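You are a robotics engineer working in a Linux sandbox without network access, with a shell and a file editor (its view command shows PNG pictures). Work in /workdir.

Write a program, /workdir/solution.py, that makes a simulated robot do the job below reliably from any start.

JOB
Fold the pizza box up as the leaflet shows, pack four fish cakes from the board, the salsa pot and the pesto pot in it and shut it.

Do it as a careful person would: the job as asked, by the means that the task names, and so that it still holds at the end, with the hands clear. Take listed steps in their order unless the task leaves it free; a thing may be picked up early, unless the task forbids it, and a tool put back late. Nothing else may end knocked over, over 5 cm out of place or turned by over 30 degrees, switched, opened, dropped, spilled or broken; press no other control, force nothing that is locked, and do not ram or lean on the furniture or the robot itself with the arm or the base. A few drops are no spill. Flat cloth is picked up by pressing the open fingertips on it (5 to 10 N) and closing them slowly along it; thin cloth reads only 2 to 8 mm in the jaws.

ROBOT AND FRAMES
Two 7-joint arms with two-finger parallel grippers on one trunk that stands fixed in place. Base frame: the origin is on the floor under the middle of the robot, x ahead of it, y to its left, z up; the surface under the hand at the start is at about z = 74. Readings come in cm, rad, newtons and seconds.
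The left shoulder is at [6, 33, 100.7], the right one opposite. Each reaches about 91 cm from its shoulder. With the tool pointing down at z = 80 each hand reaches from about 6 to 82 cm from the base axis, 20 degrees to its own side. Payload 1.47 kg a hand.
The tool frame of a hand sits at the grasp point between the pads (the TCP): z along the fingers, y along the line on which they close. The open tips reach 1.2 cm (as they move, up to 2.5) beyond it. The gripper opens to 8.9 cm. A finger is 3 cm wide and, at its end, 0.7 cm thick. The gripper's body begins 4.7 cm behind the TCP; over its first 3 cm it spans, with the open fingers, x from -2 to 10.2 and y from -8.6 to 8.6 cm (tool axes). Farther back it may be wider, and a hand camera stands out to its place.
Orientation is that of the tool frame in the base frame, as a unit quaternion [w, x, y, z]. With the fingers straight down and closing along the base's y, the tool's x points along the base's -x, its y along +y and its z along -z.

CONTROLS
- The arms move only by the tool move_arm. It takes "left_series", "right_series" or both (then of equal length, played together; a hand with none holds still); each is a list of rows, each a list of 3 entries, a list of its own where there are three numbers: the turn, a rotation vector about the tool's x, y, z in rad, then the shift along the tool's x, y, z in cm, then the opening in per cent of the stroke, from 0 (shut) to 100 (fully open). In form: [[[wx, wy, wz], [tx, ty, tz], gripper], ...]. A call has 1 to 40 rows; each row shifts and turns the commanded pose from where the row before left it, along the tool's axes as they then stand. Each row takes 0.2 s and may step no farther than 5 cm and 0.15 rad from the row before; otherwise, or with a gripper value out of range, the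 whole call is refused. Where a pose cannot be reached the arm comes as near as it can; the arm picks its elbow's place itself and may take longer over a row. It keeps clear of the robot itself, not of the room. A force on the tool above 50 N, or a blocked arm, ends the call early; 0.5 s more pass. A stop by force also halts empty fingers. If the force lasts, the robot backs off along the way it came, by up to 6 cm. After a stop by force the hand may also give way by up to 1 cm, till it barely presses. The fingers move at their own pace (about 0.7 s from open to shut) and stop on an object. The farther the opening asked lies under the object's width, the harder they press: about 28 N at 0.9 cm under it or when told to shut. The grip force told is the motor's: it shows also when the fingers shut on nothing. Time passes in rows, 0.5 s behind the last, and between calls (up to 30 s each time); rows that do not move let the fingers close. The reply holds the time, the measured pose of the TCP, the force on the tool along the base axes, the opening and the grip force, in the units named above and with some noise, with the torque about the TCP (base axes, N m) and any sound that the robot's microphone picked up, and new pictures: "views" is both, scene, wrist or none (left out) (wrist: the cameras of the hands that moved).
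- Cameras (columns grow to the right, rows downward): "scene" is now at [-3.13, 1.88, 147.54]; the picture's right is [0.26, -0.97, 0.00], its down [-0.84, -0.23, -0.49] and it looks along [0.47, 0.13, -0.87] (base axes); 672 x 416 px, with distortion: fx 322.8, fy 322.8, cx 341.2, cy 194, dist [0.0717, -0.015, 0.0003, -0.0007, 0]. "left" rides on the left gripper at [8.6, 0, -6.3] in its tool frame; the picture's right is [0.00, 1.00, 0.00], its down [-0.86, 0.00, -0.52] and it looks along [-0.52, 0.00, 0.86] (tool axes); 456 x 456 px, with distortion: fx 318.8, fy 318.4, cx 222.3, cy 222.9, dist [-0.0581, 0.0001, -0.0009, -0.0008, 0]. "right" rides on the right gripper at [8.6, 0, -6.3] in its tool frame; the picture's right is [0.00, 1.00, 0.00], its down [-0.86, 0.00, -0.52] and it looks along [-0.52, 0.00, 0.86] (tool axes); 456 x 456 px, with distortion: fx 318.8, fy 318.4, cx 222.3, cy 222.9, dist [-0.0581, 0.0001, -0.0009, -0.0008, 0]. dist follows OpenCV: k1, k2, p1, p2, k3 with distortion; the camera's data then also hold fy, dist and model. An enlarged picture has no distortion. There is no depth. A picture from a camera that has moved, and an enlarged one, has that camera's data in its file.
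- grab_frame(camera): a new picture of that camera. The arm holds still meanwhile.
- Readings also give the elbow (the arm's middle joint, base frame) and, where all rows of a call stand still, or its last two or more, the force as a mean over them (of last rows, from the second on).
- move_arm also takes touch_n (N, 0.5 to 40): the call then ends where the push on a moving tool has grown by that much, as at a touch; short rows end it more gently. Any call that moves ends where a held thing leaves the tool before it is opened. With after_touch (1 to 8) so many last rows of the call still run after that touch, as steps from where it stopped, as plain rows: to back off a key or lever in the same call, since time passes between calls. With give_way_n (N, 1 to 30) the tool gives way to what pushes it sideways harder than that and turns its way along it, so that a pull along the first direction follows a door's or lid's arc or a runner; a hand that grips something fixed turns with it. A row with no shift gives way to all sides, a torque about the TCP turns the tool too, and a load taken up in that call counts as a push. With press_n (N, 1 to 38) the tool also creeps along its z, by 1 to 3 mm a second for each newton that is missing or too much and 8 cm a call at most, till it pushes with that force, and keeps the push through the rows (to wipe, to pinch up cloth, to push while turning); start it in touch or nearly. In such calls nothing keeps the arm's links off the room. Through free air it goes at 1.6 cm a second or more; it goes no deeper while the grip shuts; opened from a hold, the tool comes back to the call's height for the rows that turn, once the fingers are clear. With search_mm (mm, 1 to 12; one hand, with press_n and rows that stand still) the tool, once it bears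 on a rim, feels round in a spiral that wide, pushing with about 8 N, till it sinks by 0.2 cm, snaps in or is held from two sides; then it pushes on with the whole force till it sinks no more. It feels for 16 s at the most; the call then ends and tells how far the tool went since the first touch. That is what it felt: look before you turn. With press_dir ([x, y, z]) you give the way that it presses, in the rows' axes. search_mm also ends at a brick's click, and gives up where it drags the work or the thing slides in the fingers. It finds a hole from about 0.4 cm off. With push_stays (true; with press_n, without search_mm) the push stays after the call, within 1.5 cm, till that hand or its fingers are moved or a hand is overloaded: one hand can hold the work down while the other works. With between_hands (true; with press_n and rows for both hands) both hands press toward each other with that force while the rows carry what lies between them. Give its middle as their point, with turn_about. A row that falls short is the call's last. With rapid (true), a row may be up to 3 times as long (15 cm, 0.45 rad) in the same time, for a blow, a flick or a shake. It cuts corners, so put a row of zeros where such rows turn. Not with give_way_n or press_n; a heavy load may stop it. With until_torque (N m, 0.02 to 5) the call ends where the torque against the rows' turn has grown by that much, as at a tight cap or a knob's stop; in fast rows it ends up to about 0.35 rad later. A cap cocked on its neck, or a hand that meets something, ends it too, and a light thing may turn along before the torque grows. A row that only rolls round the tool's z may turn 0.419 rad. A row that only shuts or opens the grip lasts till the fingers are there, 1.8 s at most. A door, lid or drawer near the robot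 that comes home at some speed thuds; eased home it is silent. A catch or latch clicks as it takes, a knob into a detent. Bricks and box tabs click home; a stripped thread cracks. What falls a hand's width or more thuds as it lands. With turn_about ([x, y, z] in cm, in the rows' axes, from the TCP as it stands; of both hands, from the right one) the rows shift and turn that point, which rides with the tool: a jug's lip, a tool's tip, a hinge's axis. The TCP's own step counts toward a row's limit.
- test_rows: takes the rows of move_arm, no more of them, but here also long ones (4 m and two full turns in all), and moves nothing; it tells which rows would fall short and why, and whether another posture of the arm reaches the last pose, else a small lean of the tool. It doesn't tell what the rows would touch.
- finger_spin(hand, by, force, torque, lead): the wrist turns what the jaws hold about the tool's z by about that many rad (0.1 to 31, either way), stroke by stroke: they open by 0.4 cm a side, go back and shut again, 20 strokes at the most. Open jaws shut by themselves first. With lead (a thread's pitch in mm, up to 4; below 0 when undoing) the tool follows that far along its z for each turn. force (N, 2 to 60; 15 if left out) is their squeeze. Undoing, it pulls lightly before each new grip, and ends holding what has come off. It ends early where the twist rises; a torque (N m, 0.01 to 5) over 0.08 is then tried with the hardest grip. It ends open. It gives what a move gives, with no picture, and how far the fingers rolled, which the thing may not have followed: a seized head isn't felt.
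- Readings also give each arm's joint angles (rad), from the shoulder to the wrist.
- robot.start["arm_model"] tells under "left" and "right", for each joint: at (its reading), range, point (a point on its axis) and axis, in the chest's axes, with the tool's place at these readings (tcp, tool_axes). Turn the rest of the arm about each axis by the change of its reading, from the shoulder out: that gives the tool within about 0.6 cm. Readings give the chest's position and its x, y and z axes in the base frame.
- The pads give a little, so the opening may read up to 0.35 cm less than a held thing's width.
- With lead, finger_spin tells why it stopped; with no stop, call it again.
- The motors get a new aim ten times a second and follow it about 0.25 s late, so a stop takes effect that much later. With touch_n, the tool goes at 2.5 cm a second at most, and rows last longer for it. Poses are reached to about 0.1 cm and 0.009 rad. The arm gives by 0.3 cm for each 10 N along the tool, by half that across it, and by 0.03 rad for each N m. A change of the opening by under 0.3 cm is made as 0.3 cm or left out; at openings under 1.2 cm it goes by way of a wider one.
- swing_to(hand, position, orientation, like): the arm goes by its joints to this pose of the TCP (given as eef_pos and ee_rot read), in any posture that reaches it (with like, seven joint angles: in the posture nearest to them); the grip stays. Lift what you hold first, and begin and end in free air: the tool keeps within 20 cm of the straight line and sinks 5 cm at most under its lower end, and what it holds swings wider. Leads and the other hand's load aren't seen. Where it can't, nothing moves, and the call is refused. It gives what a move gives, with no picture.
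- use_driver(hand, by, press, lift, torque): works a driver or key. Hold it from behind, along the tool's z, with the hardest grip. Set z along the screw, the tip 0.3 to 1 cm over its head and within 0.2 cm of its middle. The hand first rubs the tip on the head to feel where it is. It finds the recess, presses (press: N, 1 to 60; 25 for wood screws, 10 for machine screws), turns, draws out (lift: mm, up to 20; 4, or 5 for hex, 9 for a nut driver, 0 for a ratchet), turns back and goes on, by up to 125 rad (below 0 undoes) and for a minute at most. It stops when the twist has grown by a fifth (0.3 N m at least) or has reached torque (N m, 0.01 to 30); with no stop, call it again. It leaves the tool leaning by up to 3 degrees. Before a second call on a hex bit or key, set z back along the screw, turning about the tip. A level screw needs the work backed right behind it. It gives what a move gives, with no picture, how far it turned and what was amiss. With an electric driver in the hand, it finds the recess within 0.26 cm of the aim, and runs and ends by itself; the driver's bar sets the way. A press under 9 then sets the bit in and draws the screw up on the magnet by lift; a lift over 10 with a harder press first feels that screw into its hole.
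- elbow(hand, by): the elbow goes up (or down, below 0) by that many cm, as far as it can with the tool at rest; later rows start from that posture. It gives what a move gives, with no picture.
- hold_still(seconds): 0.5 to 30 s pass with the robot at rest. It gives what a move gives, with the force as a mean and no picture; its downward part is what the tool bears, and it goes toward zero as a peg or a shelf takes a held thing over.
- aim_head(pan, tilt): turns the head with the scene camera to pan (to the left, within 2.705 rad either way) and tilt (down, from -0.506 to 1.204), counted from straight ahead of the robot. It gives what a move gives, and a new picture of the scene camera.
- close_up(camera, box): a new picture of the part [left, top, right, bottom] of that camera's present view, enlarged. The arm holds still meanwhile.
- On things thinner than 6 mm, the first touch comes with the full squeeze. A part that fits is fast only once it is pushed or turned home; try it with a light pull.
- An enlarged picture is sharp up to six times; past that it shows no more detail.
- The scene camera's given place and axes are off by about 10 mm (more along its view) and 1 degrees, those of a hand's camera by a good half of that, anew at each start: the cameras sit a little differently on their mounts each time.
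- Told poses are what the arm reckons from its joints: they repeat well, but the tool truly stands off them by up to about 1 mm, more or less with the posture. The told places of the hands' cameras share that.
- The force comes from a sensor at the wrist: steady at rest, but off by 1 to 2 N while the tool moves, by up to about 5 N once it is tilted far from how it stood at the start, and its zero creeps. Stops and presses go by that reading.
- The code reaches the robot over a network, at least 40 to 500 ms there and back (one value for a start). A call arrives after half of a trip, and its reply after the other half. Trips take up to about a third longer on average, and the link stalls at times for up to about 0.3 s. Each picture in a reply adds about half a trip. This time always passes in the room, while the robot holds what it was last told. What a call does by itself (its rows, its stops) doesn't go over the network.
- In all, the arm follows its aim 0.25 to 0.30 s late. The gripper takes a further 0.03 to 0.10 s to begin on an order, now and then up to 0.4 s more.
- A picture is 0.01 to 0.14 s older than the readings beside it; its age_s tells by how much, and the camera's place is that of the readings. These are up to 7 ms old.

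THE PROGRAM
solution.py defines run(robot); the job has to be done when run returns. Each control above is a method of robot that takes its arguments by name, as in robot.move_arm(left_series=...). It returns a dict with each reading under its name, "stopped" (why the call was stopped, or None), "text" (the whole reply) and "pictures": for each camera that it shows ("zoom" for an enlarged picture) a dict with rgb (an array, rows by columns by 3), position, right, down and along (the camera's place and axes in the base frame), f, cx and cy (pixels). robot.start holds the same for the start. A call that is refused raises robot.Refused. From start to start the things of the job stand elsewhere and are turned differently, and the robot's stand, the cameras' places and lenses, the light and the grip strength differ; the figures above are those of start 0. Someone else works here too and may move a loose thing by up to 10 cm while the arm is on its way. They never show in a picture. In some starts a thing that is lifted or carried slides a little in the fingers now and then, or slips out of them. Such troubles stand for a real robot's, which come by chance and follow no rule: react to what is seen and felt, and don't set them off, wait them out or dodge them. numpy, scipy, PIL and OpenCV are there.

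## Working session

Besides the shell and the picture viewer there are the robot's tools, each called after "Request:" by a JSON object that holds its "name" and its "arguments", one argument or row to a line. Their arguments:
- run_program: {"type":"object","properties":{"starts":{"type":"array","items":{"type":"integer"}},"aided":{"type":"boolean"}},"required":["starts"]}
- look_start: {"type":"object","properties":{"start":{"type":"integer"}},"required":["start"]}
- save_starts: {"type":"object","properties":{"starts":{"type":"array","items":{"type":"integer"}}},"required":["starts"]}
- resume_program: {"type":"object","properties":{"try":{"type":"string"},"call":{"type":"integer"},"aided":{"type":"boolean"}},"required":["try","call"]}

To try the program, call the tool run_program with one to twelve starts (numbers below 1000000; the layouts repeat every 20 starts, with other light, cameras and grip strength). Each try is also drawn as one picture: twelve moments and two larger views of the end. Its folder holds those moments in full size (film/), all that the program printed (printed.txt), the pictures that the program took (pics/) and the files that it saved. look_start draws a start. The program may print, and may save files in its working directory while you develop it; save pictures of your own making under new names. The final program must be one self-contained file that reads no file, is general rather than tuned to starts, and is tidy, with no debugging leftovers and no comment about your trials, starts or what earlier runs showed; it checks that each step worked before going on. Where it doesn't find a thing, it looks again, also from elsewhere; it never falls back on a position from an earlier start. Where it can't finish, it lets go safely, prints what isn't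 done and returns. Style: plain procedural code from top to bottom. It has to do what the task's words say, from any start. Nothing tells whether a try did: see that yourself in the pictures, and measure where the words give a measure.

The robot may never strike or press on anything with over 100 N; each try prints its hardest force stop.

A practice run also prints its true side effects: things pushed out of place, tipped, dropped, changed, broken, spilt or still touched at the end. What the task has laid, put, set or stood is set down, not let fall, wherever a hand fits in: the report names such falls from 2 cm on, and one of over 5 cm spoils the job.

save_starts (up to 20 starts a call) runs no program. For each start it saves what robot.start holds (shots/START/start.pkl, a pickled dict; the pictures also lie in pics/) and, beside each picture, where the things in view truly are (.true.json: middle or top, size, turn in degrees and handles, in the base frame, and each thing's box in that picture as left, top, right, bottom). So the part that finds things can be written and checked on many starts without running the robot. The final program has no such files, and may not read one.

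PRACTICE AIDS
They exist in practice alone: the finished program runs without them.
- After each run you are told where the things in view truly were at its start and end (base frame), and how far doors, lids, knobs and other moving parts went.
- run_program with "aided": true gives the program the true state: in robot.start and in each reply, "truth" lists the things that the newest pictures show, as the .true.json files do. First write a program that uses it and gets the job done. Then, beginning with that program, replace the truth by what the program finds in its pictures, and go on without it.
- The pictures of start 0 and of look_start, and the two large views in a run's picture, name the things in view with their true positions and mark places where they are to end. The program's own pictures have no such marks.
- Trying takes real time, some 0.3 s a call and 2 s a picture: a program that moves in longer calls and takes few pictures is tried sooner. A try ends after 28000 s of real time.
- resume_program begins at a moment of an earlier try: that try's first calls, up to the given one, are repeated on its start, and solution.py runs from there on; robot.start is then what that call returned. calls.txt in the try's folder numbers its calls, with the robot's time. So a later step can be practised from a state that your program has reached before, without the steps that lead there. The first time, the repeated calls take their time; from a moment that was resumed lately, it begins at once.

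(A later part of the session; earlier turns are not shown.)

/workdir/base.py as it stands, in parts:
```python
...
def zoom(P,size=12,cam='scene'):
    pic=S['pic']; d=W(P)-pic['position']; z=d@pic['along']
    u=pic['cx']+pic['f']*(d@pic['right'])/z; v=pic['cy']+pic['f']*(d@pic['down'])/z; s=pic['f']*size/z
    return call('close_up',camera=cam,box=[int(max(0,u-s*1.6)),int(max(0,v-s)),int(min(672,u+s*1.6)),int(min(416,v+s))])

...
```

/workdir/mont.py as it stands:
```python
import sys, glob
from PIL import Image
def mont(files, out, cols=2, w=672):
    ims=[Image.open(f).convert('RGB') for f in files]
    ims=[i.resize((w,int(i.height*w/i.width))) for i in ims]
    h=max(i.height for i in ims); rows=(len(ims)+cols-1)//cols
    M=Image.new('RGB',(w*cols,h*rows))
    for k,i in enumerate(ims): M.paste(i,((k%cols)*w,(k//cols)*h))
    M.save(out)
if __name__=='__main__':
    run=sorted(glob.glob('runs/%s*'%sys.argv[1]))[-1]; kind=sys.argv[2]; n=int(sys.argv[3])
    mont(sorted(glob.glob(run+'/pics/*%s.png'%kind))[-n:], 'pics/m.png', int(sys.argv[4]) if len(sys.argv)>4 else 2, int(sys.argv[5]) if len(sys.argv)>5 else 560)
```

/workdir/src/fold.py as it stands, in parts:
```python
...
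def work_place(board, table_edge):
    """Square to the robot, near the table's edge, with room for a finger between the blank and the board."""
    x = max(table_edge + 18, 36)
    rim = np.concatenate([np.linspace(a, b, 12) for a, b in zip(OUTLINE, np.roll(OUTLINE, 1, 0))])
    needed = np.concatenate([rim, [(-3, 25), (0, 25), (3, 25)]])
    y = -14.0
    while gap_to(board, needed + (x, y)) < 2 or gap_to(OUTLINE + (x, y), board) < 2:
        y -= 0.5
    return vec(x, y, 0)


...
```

View /workdir/pics/lay.png

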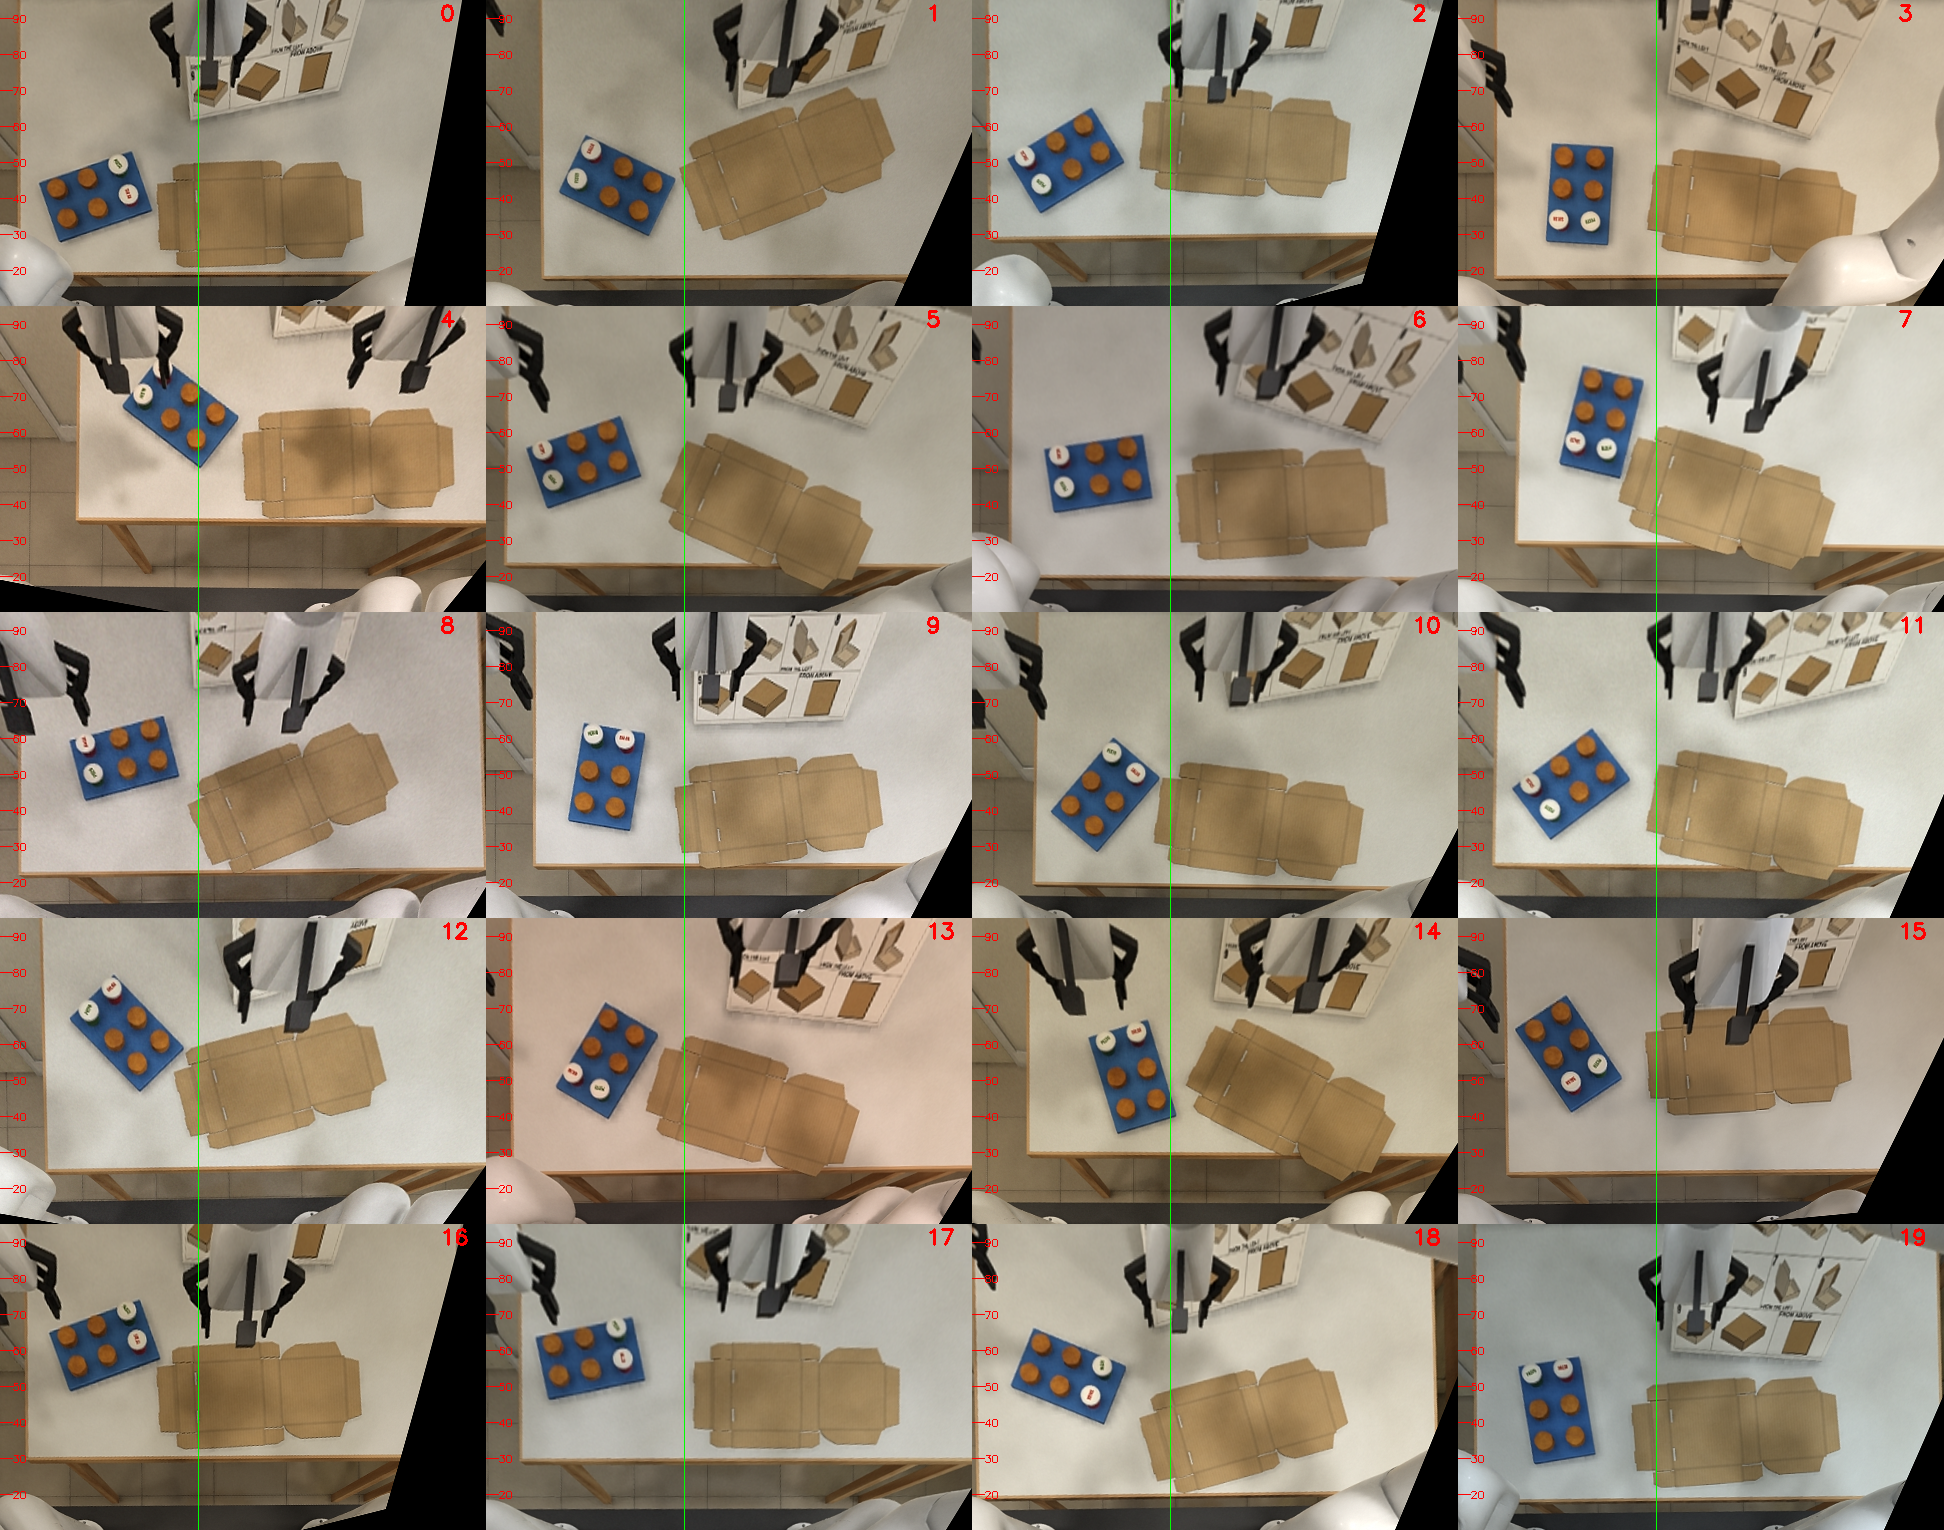

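View /workdir/pics/leaf.png

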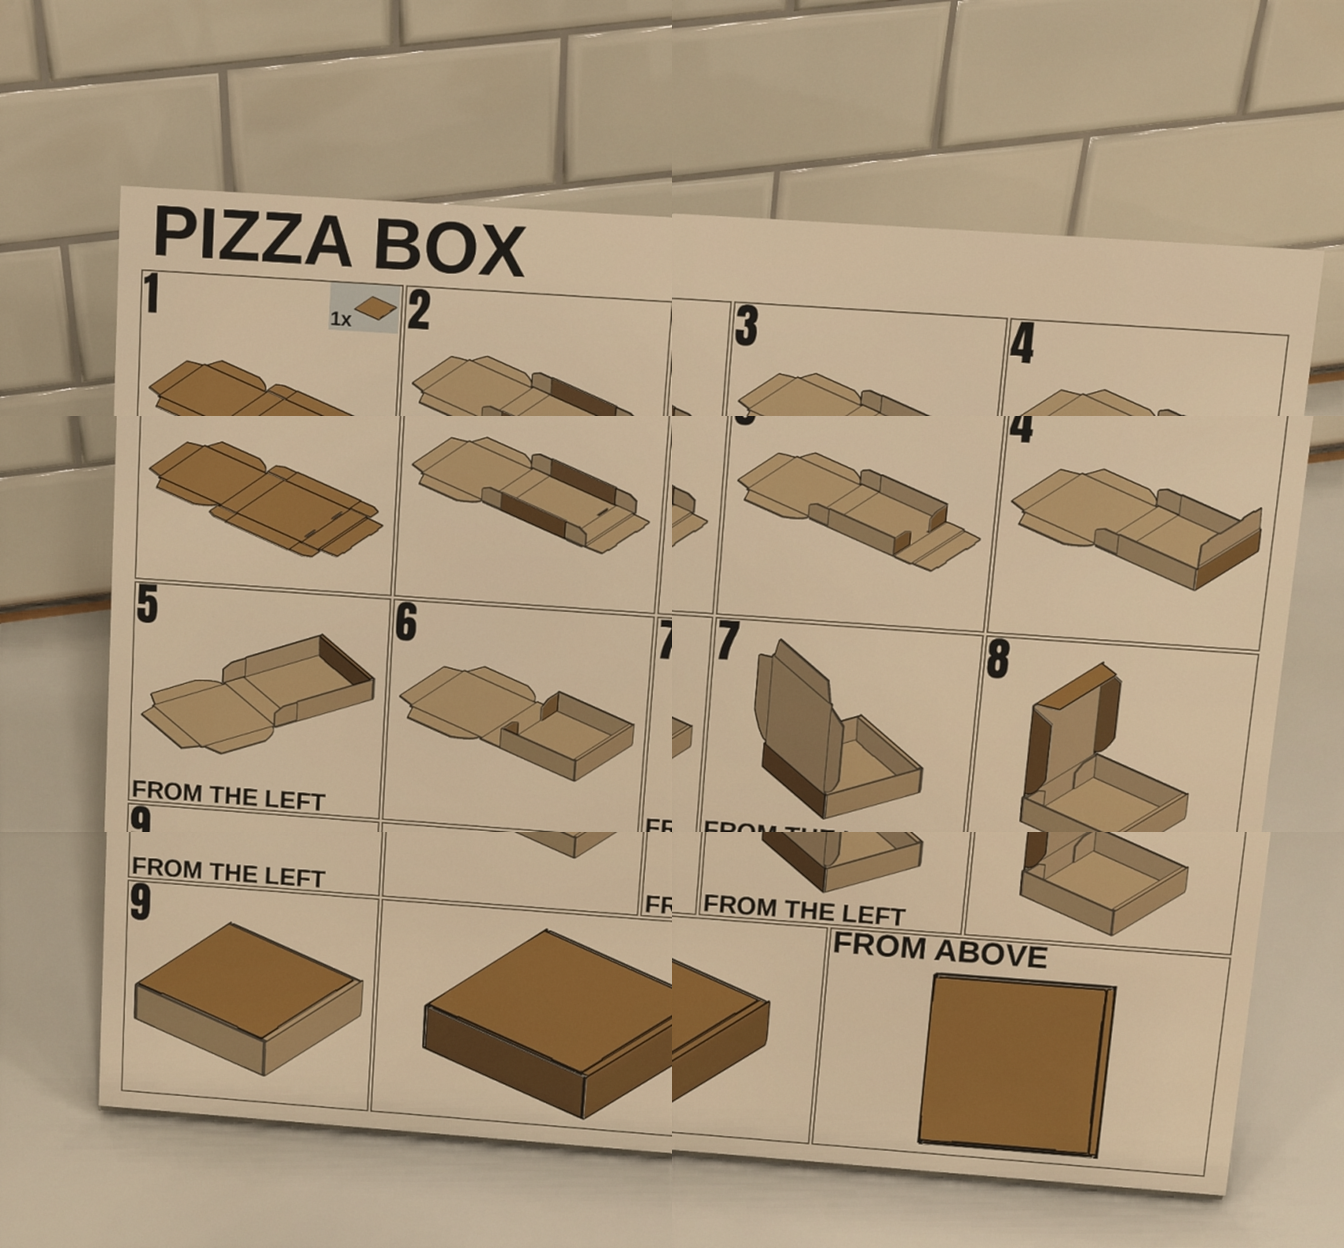

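```bash
cd /workdir && for r in 046 047 048 049 050 052 054; do d=$(ls -d runs/${r}_* | head -1); echo "== $d"; sed -n '/^def run(robot)/,$p' $d/solution.py; done
```

```text
== runs/046_start0
def run(robot):
    dev_begin(robot); DEV['back']=1
    set_box(37.04,-6.05,-0.57)
    now['right']=(*now['right'][:2],0); now['right']=shifted('right',(0,0,-1.0))
    now['right']=shifted('right',(0,0,1.0))
    hop({'left':at((-3,-22,9),facing('left',-16,28))},8)
    hold_floor('left',-3,-22,-16,32,28)
    move({'right':[shifted('right',(0,0,9))]})
    fold_panel('right',vec(1,0,0),9.22,vec(0,-23.5,0),3.98,168)
    watch_lid()
    move({'right':[shifted('right',(0,-10,1))]})
    fold_panel('right',vec(0,-1,0),32.8,vec(-1,0,0),4.0,100)
    watch_lid()
== runs/047_start0
def run(robot):
    dev_begin(robot); DEV['back']=1
    set_box(37.04,-6.05,-0.57)
    now['right']=(*now['right'][:2],0); now['right']=shifted('right',(0,0,-1.0))
    now['right']=shifted('right',(0,0,1.0))
    hop({'left':at((-3,-22,9),facing('left',-16,28))},8)
    hold_floor('left',-3,-22,-16,32,28)
    move({'right':[shifted('right',(0,0,9))]})
    fold_panel('right',vec(1,0,0),9.22,vec(0,-23.5,0),3.98,168)
    watch_lid()
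    move({'right':[shifted('right',(0,-10,1))]})
    fold_panel('right',vec(0,-1,0),32.8,vec(-1,0,0),4.0,100)
    watch_lid()
== runs/048_start0
def run(robot):
    dev_begin(robot); DEV['back']=1
    set_box(37.04,-6.05,-0.57)
    now['right']=(*now['right'][:2],0); now['right']=shifted('right',(0,0,-1.0))
    now['right']=shifted('right',(0,0,1.0))
    hop({'left':at((-3,-22,9),facing('left',-16,28))},8)
    hold_floor('left',-3,-22,-16,32,28)
    move({'right':[shifted('right',(0,0,9))]},settle=2); take_measured('right')
    fold_panel('right',vec(1,0,0),9.22,vec(0,-23.5,0),3.98,168)
    watch_lid()
    move({'right':[shifted('right',(0,-10,1))]})
    fold_panel('right',vec(0,-1,0),32.8,vec(-1,0,0),4.0,100)
    watch_lid()
== runs/049_start0
def run(robot):
    dev_begin(robot); DEV['back']=1
    set_box(37.04,-6.05,-0.57)
    now['left']=(*now['left'][:2],0)
    set_tray_down(); take_measured('left')
    move({'right':[shifted('right',(0,-15,8))]})
    shot((0,5,2),20); true_box(); rep('down')
    axes=tool(90)
    def P(z,w): return at((34.0,35.1,z),axes,w,box=(0,0,0))
    travel({'left':P(10,6.5)})
    call('grab_frame',camera='left')
    move({'left':[P(1.7,6.5)]},settle=2); rep('at','left')
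    for w in (5.3,5.0,4.9,4.8,4.7,4.6,4.5):
        move({'left':[P(1.7,5.7)]},settle=2)
        move({'left':[P(1.7,w)]},settle=3); r=now['reply']
        print(w,r['left_grip_width'],r['left_finger_force'],fm(force('left'),2))
        move({'left':[P(2.3,w)]},settle=5); r=now['reply']
        print('    up',r['left_grip_width'],r['left_finger_force'],fm(force('left'),2),[t['centre'] for t in r['truth'] if t['name']=='fish cake' and abs(t['centre'][1]-35)<1])
        move({'left':[P(1.7,w)]},settle=2)
        if r['left_finger_force']>5.5: break
    move({'left':[P(1.7,6.5)]},settle=2); move({'left':[P(10,6.5)]})
== runs/050_start0
def run(robot):
    dev_begin(robot); DEV['back']=1
    set_box(36.9,-6.0,0)
    axes=tool(90)
    items=[(34.0,35.1),(41.9,37.8),(44.7,29.6),(36.8,26.9),(39.7,18.4),(47.6,21.1)]
    slots=[(-3.7,-5.6),(3.7,-5.6),(-3.7,5.2),(3.7,5.2),(-3.7,-0.2),(3.7,-0.2)]
    for i,(it,sl) in enumerate(zip(items,slots)):
        def P(z,w): return at((*it,z),axes,w,box=(0,0,0))
        def Q(z,w): return at((*sl,z),axes,w)
        travel({'left':P(10,6.4)})
        if i in (0,4): call('grab_frame',camera='left')
        move({'left':[P(1.6,6.4)]},settle=1)
        w=4.45
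        if i>=4:
            for w in (5.0,4.9,4.8,4.7,4.6,4.5):
                move({'left':[P(1.6,5.6)]},settle=2)
                move({'left':[P(1.6,w)]},settle=3); r=now['reply']
                print(w,r['left_grip_width'],r['left_finger_force'])
                if r['left_finger_force']>2.5: break
        else:
            move({'left':[P(1.6,5.3),P(1.6,w)]},settle=2)
        move({'left':[P(10,w)]},settle=3); r=now['reply']; print('up',r['left_grip_width'],r['left_finger_force'],fm(force('left'),2))
        travel({'left':Q(10,w)})
        if i in (1,5): call('grab_frame',camera='left')
        move({'left':[Q(2,w),Q(1.1,w),Q(0.68,w)]},settle=2); print('down',fm(force('left'),2))
        move({'left':[Q(0.68,5.6)]},settle=2); move({'left':[Q(10,5.6)]})
    travel({'left':at((0,18,10),tool(0,0,40))})
    shot((0,0,2),14); rep('packed')
    print([fm(to_box(t['centre']),2) for t in DEV['truth'] if 'cake' in t['name'] or 'pot' in t['name']])
== runs/052_start0
def run(robot):
    dev_begin(robot); DEV['back']=1
    set_box(36.9,-6.0,0)
    rep('start','right'); rep('start','left')
    travel({'left': at((0, 16, 12), tool(0, 0, 50)), 'right': on_back(50, 0, -42, 24)})
    shot((0,-8,4),18); rep('seen')
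    shut_lid()
    move({'right':[shifted('right',(0,-10,3))]})
    shot((0,0,4),13); rep('seen')
    for i in range(3):
        call('hold_still',seconds=10); rep('later')
== runs/054_start0
def run(robot):
    dev_begin(robot); DEV['back']=1
    set_box(36.9,-6.0,0)
    for h in HANDS: now[h]=(*now[h][:2],0)
    shot((0,-8,4),18); rep('seen')
    shut_lid()
    move({'right':[shifted('right',(0,-10,3))]})
    shot((0,0,4),13); rep('seen')
    for i in range(2):
        call('hold_still',seconds=15); rep('later')
```

```bash
cd /workdir && tail -40 runs/054_start0/printed.txt; sed -n 1,40p runs/054_start0/log.txt; cat shots/0/pics/000_scene.true.json | head -c 2500
```

```text
     left [-0.0 1.9 0.3]
10 t552 lid 68 tip[-0.06 -3.04 7.84] F[-0.2 -0.8 1.7] w0.0 box[0.0 0.2 0.0] bw=90 l=67 lf=57 llw=90 rbe=90 rlw=92
     left [0.0 1.5 0.4]
11 t555 astride tip[-0.13 -9.92 3.09] F[-0.7 -0.4 1.5] w8.3 box[0.0 0.2 0.0] bw=90 l=67 lbe=90 lf=57 rbe=90 rlw=92
     left [0.0 0.6 0.3]
12 t557 left free tip[-0.14 -9.94 3.08] F[-0.2 -0.7 1.3] w8.3 box[0.0 0.2 0.0] bw=90 l=67 lbe=90 lf=57 rbe=90 rlw=92
13 t559 flap 60 tip[0.01 9.46 10.37] F[0.2 0.9 0.7] w0.0 box[0.0 0.2 0.0] bw=90 l=68 lbe=90 lf=62 rbe=90 rlw=92
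     right [-0.6 -1.0 1.0]
14 t560 flap 75 tip[-0.04 8.71 9.89] F[0.2 2.3 0.7] w0.0 box[0.0 0.1 0.0] bw=87 l=72 lbe=89 lf=75 rbe=90 rlw=92
     right [-0.4 -1.7 1.1]
15 t562 flap 88 tip[0.06 8.18 9.57] F[0.3 4.0 1.0] w0.0 box[0.0 0.0 0.0] bw=85 l=74 lbe=89 lf=83 rbe=89 rlw=92
     right [-0.4 -3.1 1.4]
16 t563 flap 100 tip[0.11 7.66 9.40] F[-0.2 5.7 1.3] w0.0 box[0.0 -0.1 0.0] bw=85 l=74 lbe=89 lf=97 rbe=89 rlw=92
     right [-0.3 -4.4 1.6]
17 t565 lid 72 tip[0.12 7.86 8.16] F[-0.1 4.7 1.5] w0.0 box[0.0 -0.2 0.0] bw=86 l=77 lbe=89 lf=99 rbe=89 rlw=92
     right [-0.6 -4.6 1.3]
18 t566 lid 76 tip[0.11 8.08 6.90] F[0.4 5.4 1.4] w0.0 box[0.0 -0.2 0.0] bw=86 l=81 lbe=89 lf=99 rbe=89 rlw=92
     right [-0.5 -4.6 1.2]
19 t568 lid 79 tip[0.08 8.16 5.92] F[0.3 5.3 0.8] w0.0 box[0.0 -0.2 0.0] bw=86 l=84 lbe=89 lf=100 rbe=89 rlw=92
     right [-0.9 -5.0 1.3]
20 t570 right 77 tip[0.05 8.16 5.91] F[-0.0 5.5 0.9] w0.0 box[-0.1 -0.3 0.0] bw=86 l=84 lbe=89 lf=98 rbe=89 rlw=92
     right [-0.3 -6.0 -1.9]
21 t571 right 81 tip[0.10 8.24 5.83] F[0.4 5.8 -1.2] w0.0 box[0.0 -0.2 0.0] bw=86 l=84 lbe=89 lf=99 rbe=89 rlw=92
     right [-0.6 -6.6 1.6]
  ! 24 stopped in row 5 (right hand): the held thing left the tool; the commanded pose is now the measured one
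25 t574 let go tip[0.01 9.88 6.40] F[-0.1 0.0 0.3] w0.0 box[0.0 0.1 0.0] bw=86 l=84 lbe=89 lf=91 rbe=89 rlw=92
     right [-0.8 -0.9 1.3]
27 t579 press tip[-0.04 5.98 6.95] F[0.3 0.3 1.2] w0.0 box[0.0 0.1 0.0] bw=87 l=87 lbe=89 lf=90 rbe=89 rlw=92
     right [-0.2 -0.5 0.3]
28 t581 press tip[-0.02 6.04 5.95] F[0.2 0.5 1.3] w0.0 box[0.0 0.1 0.0] bw=87 l=91 lbe=89 lf=88 rbe=89 rlw=92
     right [-0.2 -0.5 0.3]
29 t582 press tip[-0.02 6.02 5.36] F[0.2 0.5 1.1] w0.0 box[0.0 0.1 0.0] bw=87 l=92 lbe=90 lf=87 rbe=89 rlw=92
     right [-0.2 -0.5 0.2]
30 t583 press tip[-0.01 6.02 4.96] F[0.1 0.4 0.7] w0.0 box[0.0 0.1 0.0] bw=88 l=94 lbe=90 lf=86 rbe=89 rlw=92
     right [-0.2 -0.5 0.2]
32 t592 right off tip[-0.02 6.01 4.95] F[-0.2 0.3 0.0] w0.0 box[0.0 0.1 0.0] bw=88 l=94 lf=86 llw=90 rlw=92
33 t596 free box[0.0 0.1 0.0] bw=88 l=94 lbe=90 lf=86 rbe=89 rlw=92
36 t597 seen box[0.0 0.1 0.0] bw=88 l=94 lbe=90 lf=86 rbe=89
37 t613 later box[0.0 0.1 0.0] bw=88 l=94 lbe=90 lf=86 rbe=89
38 t629 later box[0.0 0.1 0.0] bw=88 l=94 lbe=90 lf=86 rbe=89
# 1 grab_frame {'camera': 'scene'} {}
taken
lf=57 llw=90
# 2 close_up {'camera': 'scene', 'box': [328, 134, 567, 284]} {}
2.79 times; it has an f, cx and cy of its own
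lf=57 llw=90
# 3 move_arm {} {'left_series': 3, 'right_series': 3}
time: 534.4
left_eef_pos: [36.88, 9.89, 85.53]
left_ee_rot: [0.422, 0.907, 0.0, -0.001]
left_contact_force: [0.3, 0.6, 0.3]
left_ft_torque: [-0.02, -0.02, -0.04]
left_grip_width: 0.0
left_finger_force: 18.4
left_joint angles: [-0.229, -0.127, 0.515, 2.683, 1.388, 0.908, -0.827]
left_elbow: [7.39, 30.7, 130.31]
right_eef_pos: [36.8, -49.83, 89.55]
right_ee_rot: [-0.422, 0.907, -0.001, -0.001]
right_contact_force: [-0.6, -0.5, 0.6]
right_ft_torque: [-0.1, -0.04, -0.07]
right_grip_width: 0.0
right_finger_force: 22.4
right_joint angles: [-0.019, 0.332, -0.906, 2.089, 0.681, 1.686, -1.227]
right_elbow: [18.49, -37.39, 127.29]
left joints allow a turn about the tool's z of: [2.094, -3.84]
right joints allow a turn about the tool's z of: [4.887, -1.92]
chest position: [-0.01, 0.02, 100.71]
chest axes: [[1.0, 0.0, 0.0], [0.0, 1.0, -0.0001], [0.0, 0.0001, 1.0]]
head pan, tilt: [0.262, 1.061]
lf=57 llw=90
# 4 move_arm {} {'left_series': 4, 'right_series': 4}
time: 535.9
left_eef_pos: [36.92, 6.19, 79.55]
left_ee_rot: [0.422, 0.907, 0.0, -0.001]
left_contact_force: [0.2, 0.7, 0.2]
left_ft_torque: [-0.04, -0.02, -0.05]
left_grip_width: 0.0
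left_finger_force: 18.9
left_joint angles: [-0.148, 0.166, 0.574, 2.602, 1.588, 0.695, -1.038]
left_elbow: [15.5, 31.49, 128.88]
{"time_s": 0.0, "things": [{"name": "pizza box", "centre": [36.3, -8.8, 74.1], "size": [19.3, 19.3, 0.3], "yaw": -178.0, "tilt": 0, "foot_top_z": [74.0, 74.3], "box": [378, 177, 464, 262]}, {"name": "fish cake", "centre": [44.7, 29.6, 76.2], "size": [5.0, 5.0, 2.1], "yaw": 169.0, "tilt": 0, "foot_top_z": [75.2, 77.3], "box": [278, 145, 297, 162]}, {"name": "pizza box inside", "top": [36.3, -9.0, 74.3], "size": [16.6, 15.6], "yaw": -178.0}, {"name": "fish cake", "centre": [34.0, 35.1, 76.2], "size": [5.0, 5.0, 2.1], "yaw": 19.0, "tilt": 0, "foot_top_z": [75.2, 77.3], "box": [242, 171, 263, 191]}, {"name": "fish cake", "centre": [36.8, 26.9, 76.2], "size": [5.0, 5.0, 2.1], "yaw": 119.0, "tilt": 0, "foot_top_z": [75.2, 77.3], "box": [277, 170, 296, 189]}, {"name": "fish cake", "centre": [41.9, 37.8, 76.2], "size": [5.0, 5.0, 2.1], "yaw": 69.0, "tilt": 0, "foot_top_z": [75.2, 77.3], "box": [245, 146, 265, 164]}, {"name": "salsa pot", "centre": [39.7, 18.4, 76.5], "size": [5.0, 5.0, 2.7], "yaw": -161.0, "tilt": 0, "foot_top_z": [75.2, 77.9], "box": [311, 166, 331, 186]}, {"name": "pesto pot", "centre": [47.6, 21.1, 76.5], "size": [5.0, 5.0, 2.7], "yaw": -141.0, "tilt": 0, "foot_top_z": [75.2, 77.9], "box": [310, 141, 330, 160]}, {"name": "pizza box left front ear", "centre": [47.8, 3.9, 74.1], "handles": [[46.8, 6.1, 74.1]], "moves": "turns", "axis": [1.0, 0.04, 0.0], "pivot": [48.0, 1.0, 74.1], "now": -0.0, "shut_open": [90.0, 0.0], "box": [369, 161, 393, 176]}, {"name": "pizza box left side", "centre": [48.3, -8.4, 74.1], "moves": "turns", "axis": [0.04, -1.0, 0.0], "pivot": [45.9, -8.5, 74.1], "now": 0.0, "shut_open": [90.0, 0.0], "box": [390, 163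, 464, 191]}, {"name": "pizza box front wall", "centre": [35.8, 3.2, 74.1], "moves": "turns", "axis": [1.0, 0.04, 0.0], "pivot": [35.9, 0.8, 74.1], "now": -0.0, "shut_open": [90.0, 0.0], "box": [358, 174, 390, 244]}, {"name": "pizza box wall top", "centre": [35.7, 6.0, 74.1], "moves": "turns", "axis": [1.0, 0.04, 0.0], "pivot": [35.7, 5.6, 74.1], "now": -0.0, "shut_open": [90.0, 0.0], "box": [355, 175, 371, 239]}, {"name": "pizza box inner wall", "centre": [35.6, 8.7, 74.1], "handles": [[35.5, 10.2, 74.1]], "moves": "turns", "axis": [1.0, 0.04, 0.0], "pivot": [35.7, 6.3, 74.1], "now": 0.0, "shut_open": [90.0, 0.0], "box": [337, 172, 370, 238]}, {"name": "pizza box left back ear", "centre": [48.8, -20.4, 74.1], "handles": [[47.9, -22.5, 74.1]], "moves": "turns", "axis": [-1.0, -0.04, 0.0], "pivot": [48.8, -17.7, 74.1
```

```bash
cd /workdir && sed -i 's/x = max(table_edge + 18, 36)/x = max(table_edge + 16.5, 36)/; s/\[(-3, 25), (0, 25), (3, 25)\]/[(-2, 22.5), (0, 22.5), (2, 22.5)]/' src/fold.py && python3 reach.py; cat runs/050_start0/printed.txt | tail -30
```

```text
0 [ 36. -14.] [38. 41. 42. 49. 49. 42.] (37, -6) [58. 59. 47.] items 36
1 [ 36.  -19.5] [43. 46. 47. 52. 53. 47.] (37, -12.0) [64. 64. 52.] items 40
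2 [ 45.5 -14. ] [43. 45. 46. 56. 56. 49.] (44.5, -6) [60. 61. 50.] items 46
3 [ 36. -14.] [38. 41. 42. 49. 49. 42.] (37, -7.0) [59. 60. 48.] items 41
4 [ 51.5 -31.5] [61. 64. 64. 71. 72. 66.] (50.5, -20.5) [76. 77. 66.] items 63
5 [ 39.5 -14. ] [40. 43. 43. 51. 51. 45.] (38.5, -6) [58. 59. 47.] items 47
6 [ 36. -17.] [41. 44. 45. 50. 51. 45.] (37, -8.5) [60. 61. 49.] items 44
7 [ 44.5 -14. ] [43. 45. 46. 55. 55. 48.] (43.5, -6) [60. 61. 50.] items 61
8 [ 38.5 -14. ] [39. 42. 43. 51. 50. 44.] (37.5, -6) [58. 59. 47.] items 53
9 [ 40.5 -14. ] [40. 43. 44. 52. 52. 45.] (39.5, -7.5) [60. 61. 49.] items 47
10 [ 36. -15.] [39. 42. 43. 49. 49. 43.] (37, -6) [58. 59. 47.] items 43
11 [ 40.5 -14.5] [41. 43. 44. 52. 52. 46.] (39.5, -6) [59. 59. 48.] items 44
12 [ 41.5 -16. ] [43. 45. 46. 54. 54. 47.] (40.5, -6) [59. 60. 48.] items 59
13 [ 41.5 -14. ] [41. 43. 44. 53. 53. 46.] (40.5, -6) [59. 60. 48.] items 53
14 [ 45.5 -25. ] [52. 55. 56. 63. 63. 57.] (44.5, -20.0) [74. 74. 63.] items 52
15 [ 40.5 -14.5] [41. 43. 44. 52. 52. 46.] (39.5, -6) [59. 59. 48.] items 55
16 [ 45.5 -14. ] [43. 45. 46. 56. 56. 49.] (44.5, -6) [60. 61. 50.] items 56
17 [ 46.5 -14. ] [44. 46. 47. 57. 57. 49.] (45.5, -6) [61. 62. 51.] items 52
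18 [ 36. -14.] [38. 41. 42. 49. 49. 42.] (37, -6) [58. 59. 47.] items 47
19 [ 36. -14.] [38. 41. 42. 49. 49. 42.] (37, -6) [58. 59. 47.] items 42
up 4.57 2.5 [-0.11 0.20 -0.11]
down [-0.25 0.52 -0.03]
up 4.61 3.1 [-0.36 0.47 -0.12]
down [-0.27 0.36 -0.17]
up 4.57 1.3 [-0.59 0.33 -0.10]
down [0.07 0.36 0.04]
up 4.57 2.7 [-0.37 0.28 0.03]
down [-0.08 0.29 0.00]
5.0 5.04 0.0
4.9 5.0 0.7
4.8 5.0 16.7
up 5.0 16.6 [-0.17 0.21 0.36]
  ! 45 stopped in row 3 (left hand): the held thing left the tool; the commanded pose is now the measured one
down [0.02 0.05 0.30]
5.0 5.0 0.3
4.9 5.0 1.8
4.8 5.0 16.6
up 5.0 16.3 [-0.26 0.34 0.05]
down [-0.13 0.39 0.01]
66 t576 packed box[0.0 0.0 0.0] lf=57 llw=90
['[-3.70 -5.70 1.30]', '[3.70 -5.70 1.30]', '[-3.70 5.20 1.30]', '[3.60 5.30 1.30]', '[-8.60 19.90 1.30]', '[3.80 -0.20 1.60]']
```

```bash
cd /workdir && ls runs/050_start0/pics | grep png; python3 - <<'E'
from mont import mont
import glob
f=sorted(glob.glob('runs/050_start0/pics/*left.png'))[-4:]+sorted(glob.glob('runs/050_start0/pics/*zoom.png'))[-1:]
mont(f,'pics/m.png',3,456)
E
cat runs/049_start0/printed.txt | tail -16; grep -n -B12 "heard" runs/03[01]_start0/log.txt | grep -E "#|heard" | head
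```

```text
299_left.png
313_left.png
335_left.png
360_left.png
366_scene.png
367_zoom.png
15 t419 at tip[-3.02 41.06 1.71] F[0.1 0.4 0.0] w6.5 box[0.0 0.0 0.0] bw=38 lbe=87 lf=57 llw=90 rlw=92
5.3 5.33 0.0 [-0.05 0.13 0.28]
    up 5.33 0.1 [-0.19 0.32 0.23] [[34.0, 35.1, 76.2]]
5.0 5.0 0.1 [-0.15 0.13 0.11]
    up 5.0 0.0 [-0.03 0.34 0.15] [[33.9, 35.1, 76.2]]
4.9 4.93 0.4 [-0.13 0.16 -0.04]
    up 4.93 0.6 [-0.25 0.52 -0.05] [[33.9, 35.0, 76.9]]
  ! 29 stopped in row 4 (left hand): the held thing left the tool; the commanded pose is now the measured one
4.8 4.79 0.5 [-0.80 0.30 1.20]
    up 4.79 1.0 [-0.19 0.32 -0.37] [[34.0, 35.1, 76.9]]
4.7 4.72 1.3 [-0.15 0.49 0.14]
    up 4.75 1.1 [0.20 0.25 -0.37] [[34.0, 35.1, 77.0]]
4.6 4.68 1.3 [-0.10 0.24 0.16]
    up 4.68 1.4 [-0.11 0.47 -0.26] [[34.0, 35.1, 77.0]]
4.5 4.61 2.2 [-0.13 0.42 0.20]
    up 4.61 2.5 [-0.18 0.35 -0.25] [[34.0, 35.1, 77.0]]
runs/030_start0/log.txt:104:heard: click, click
```

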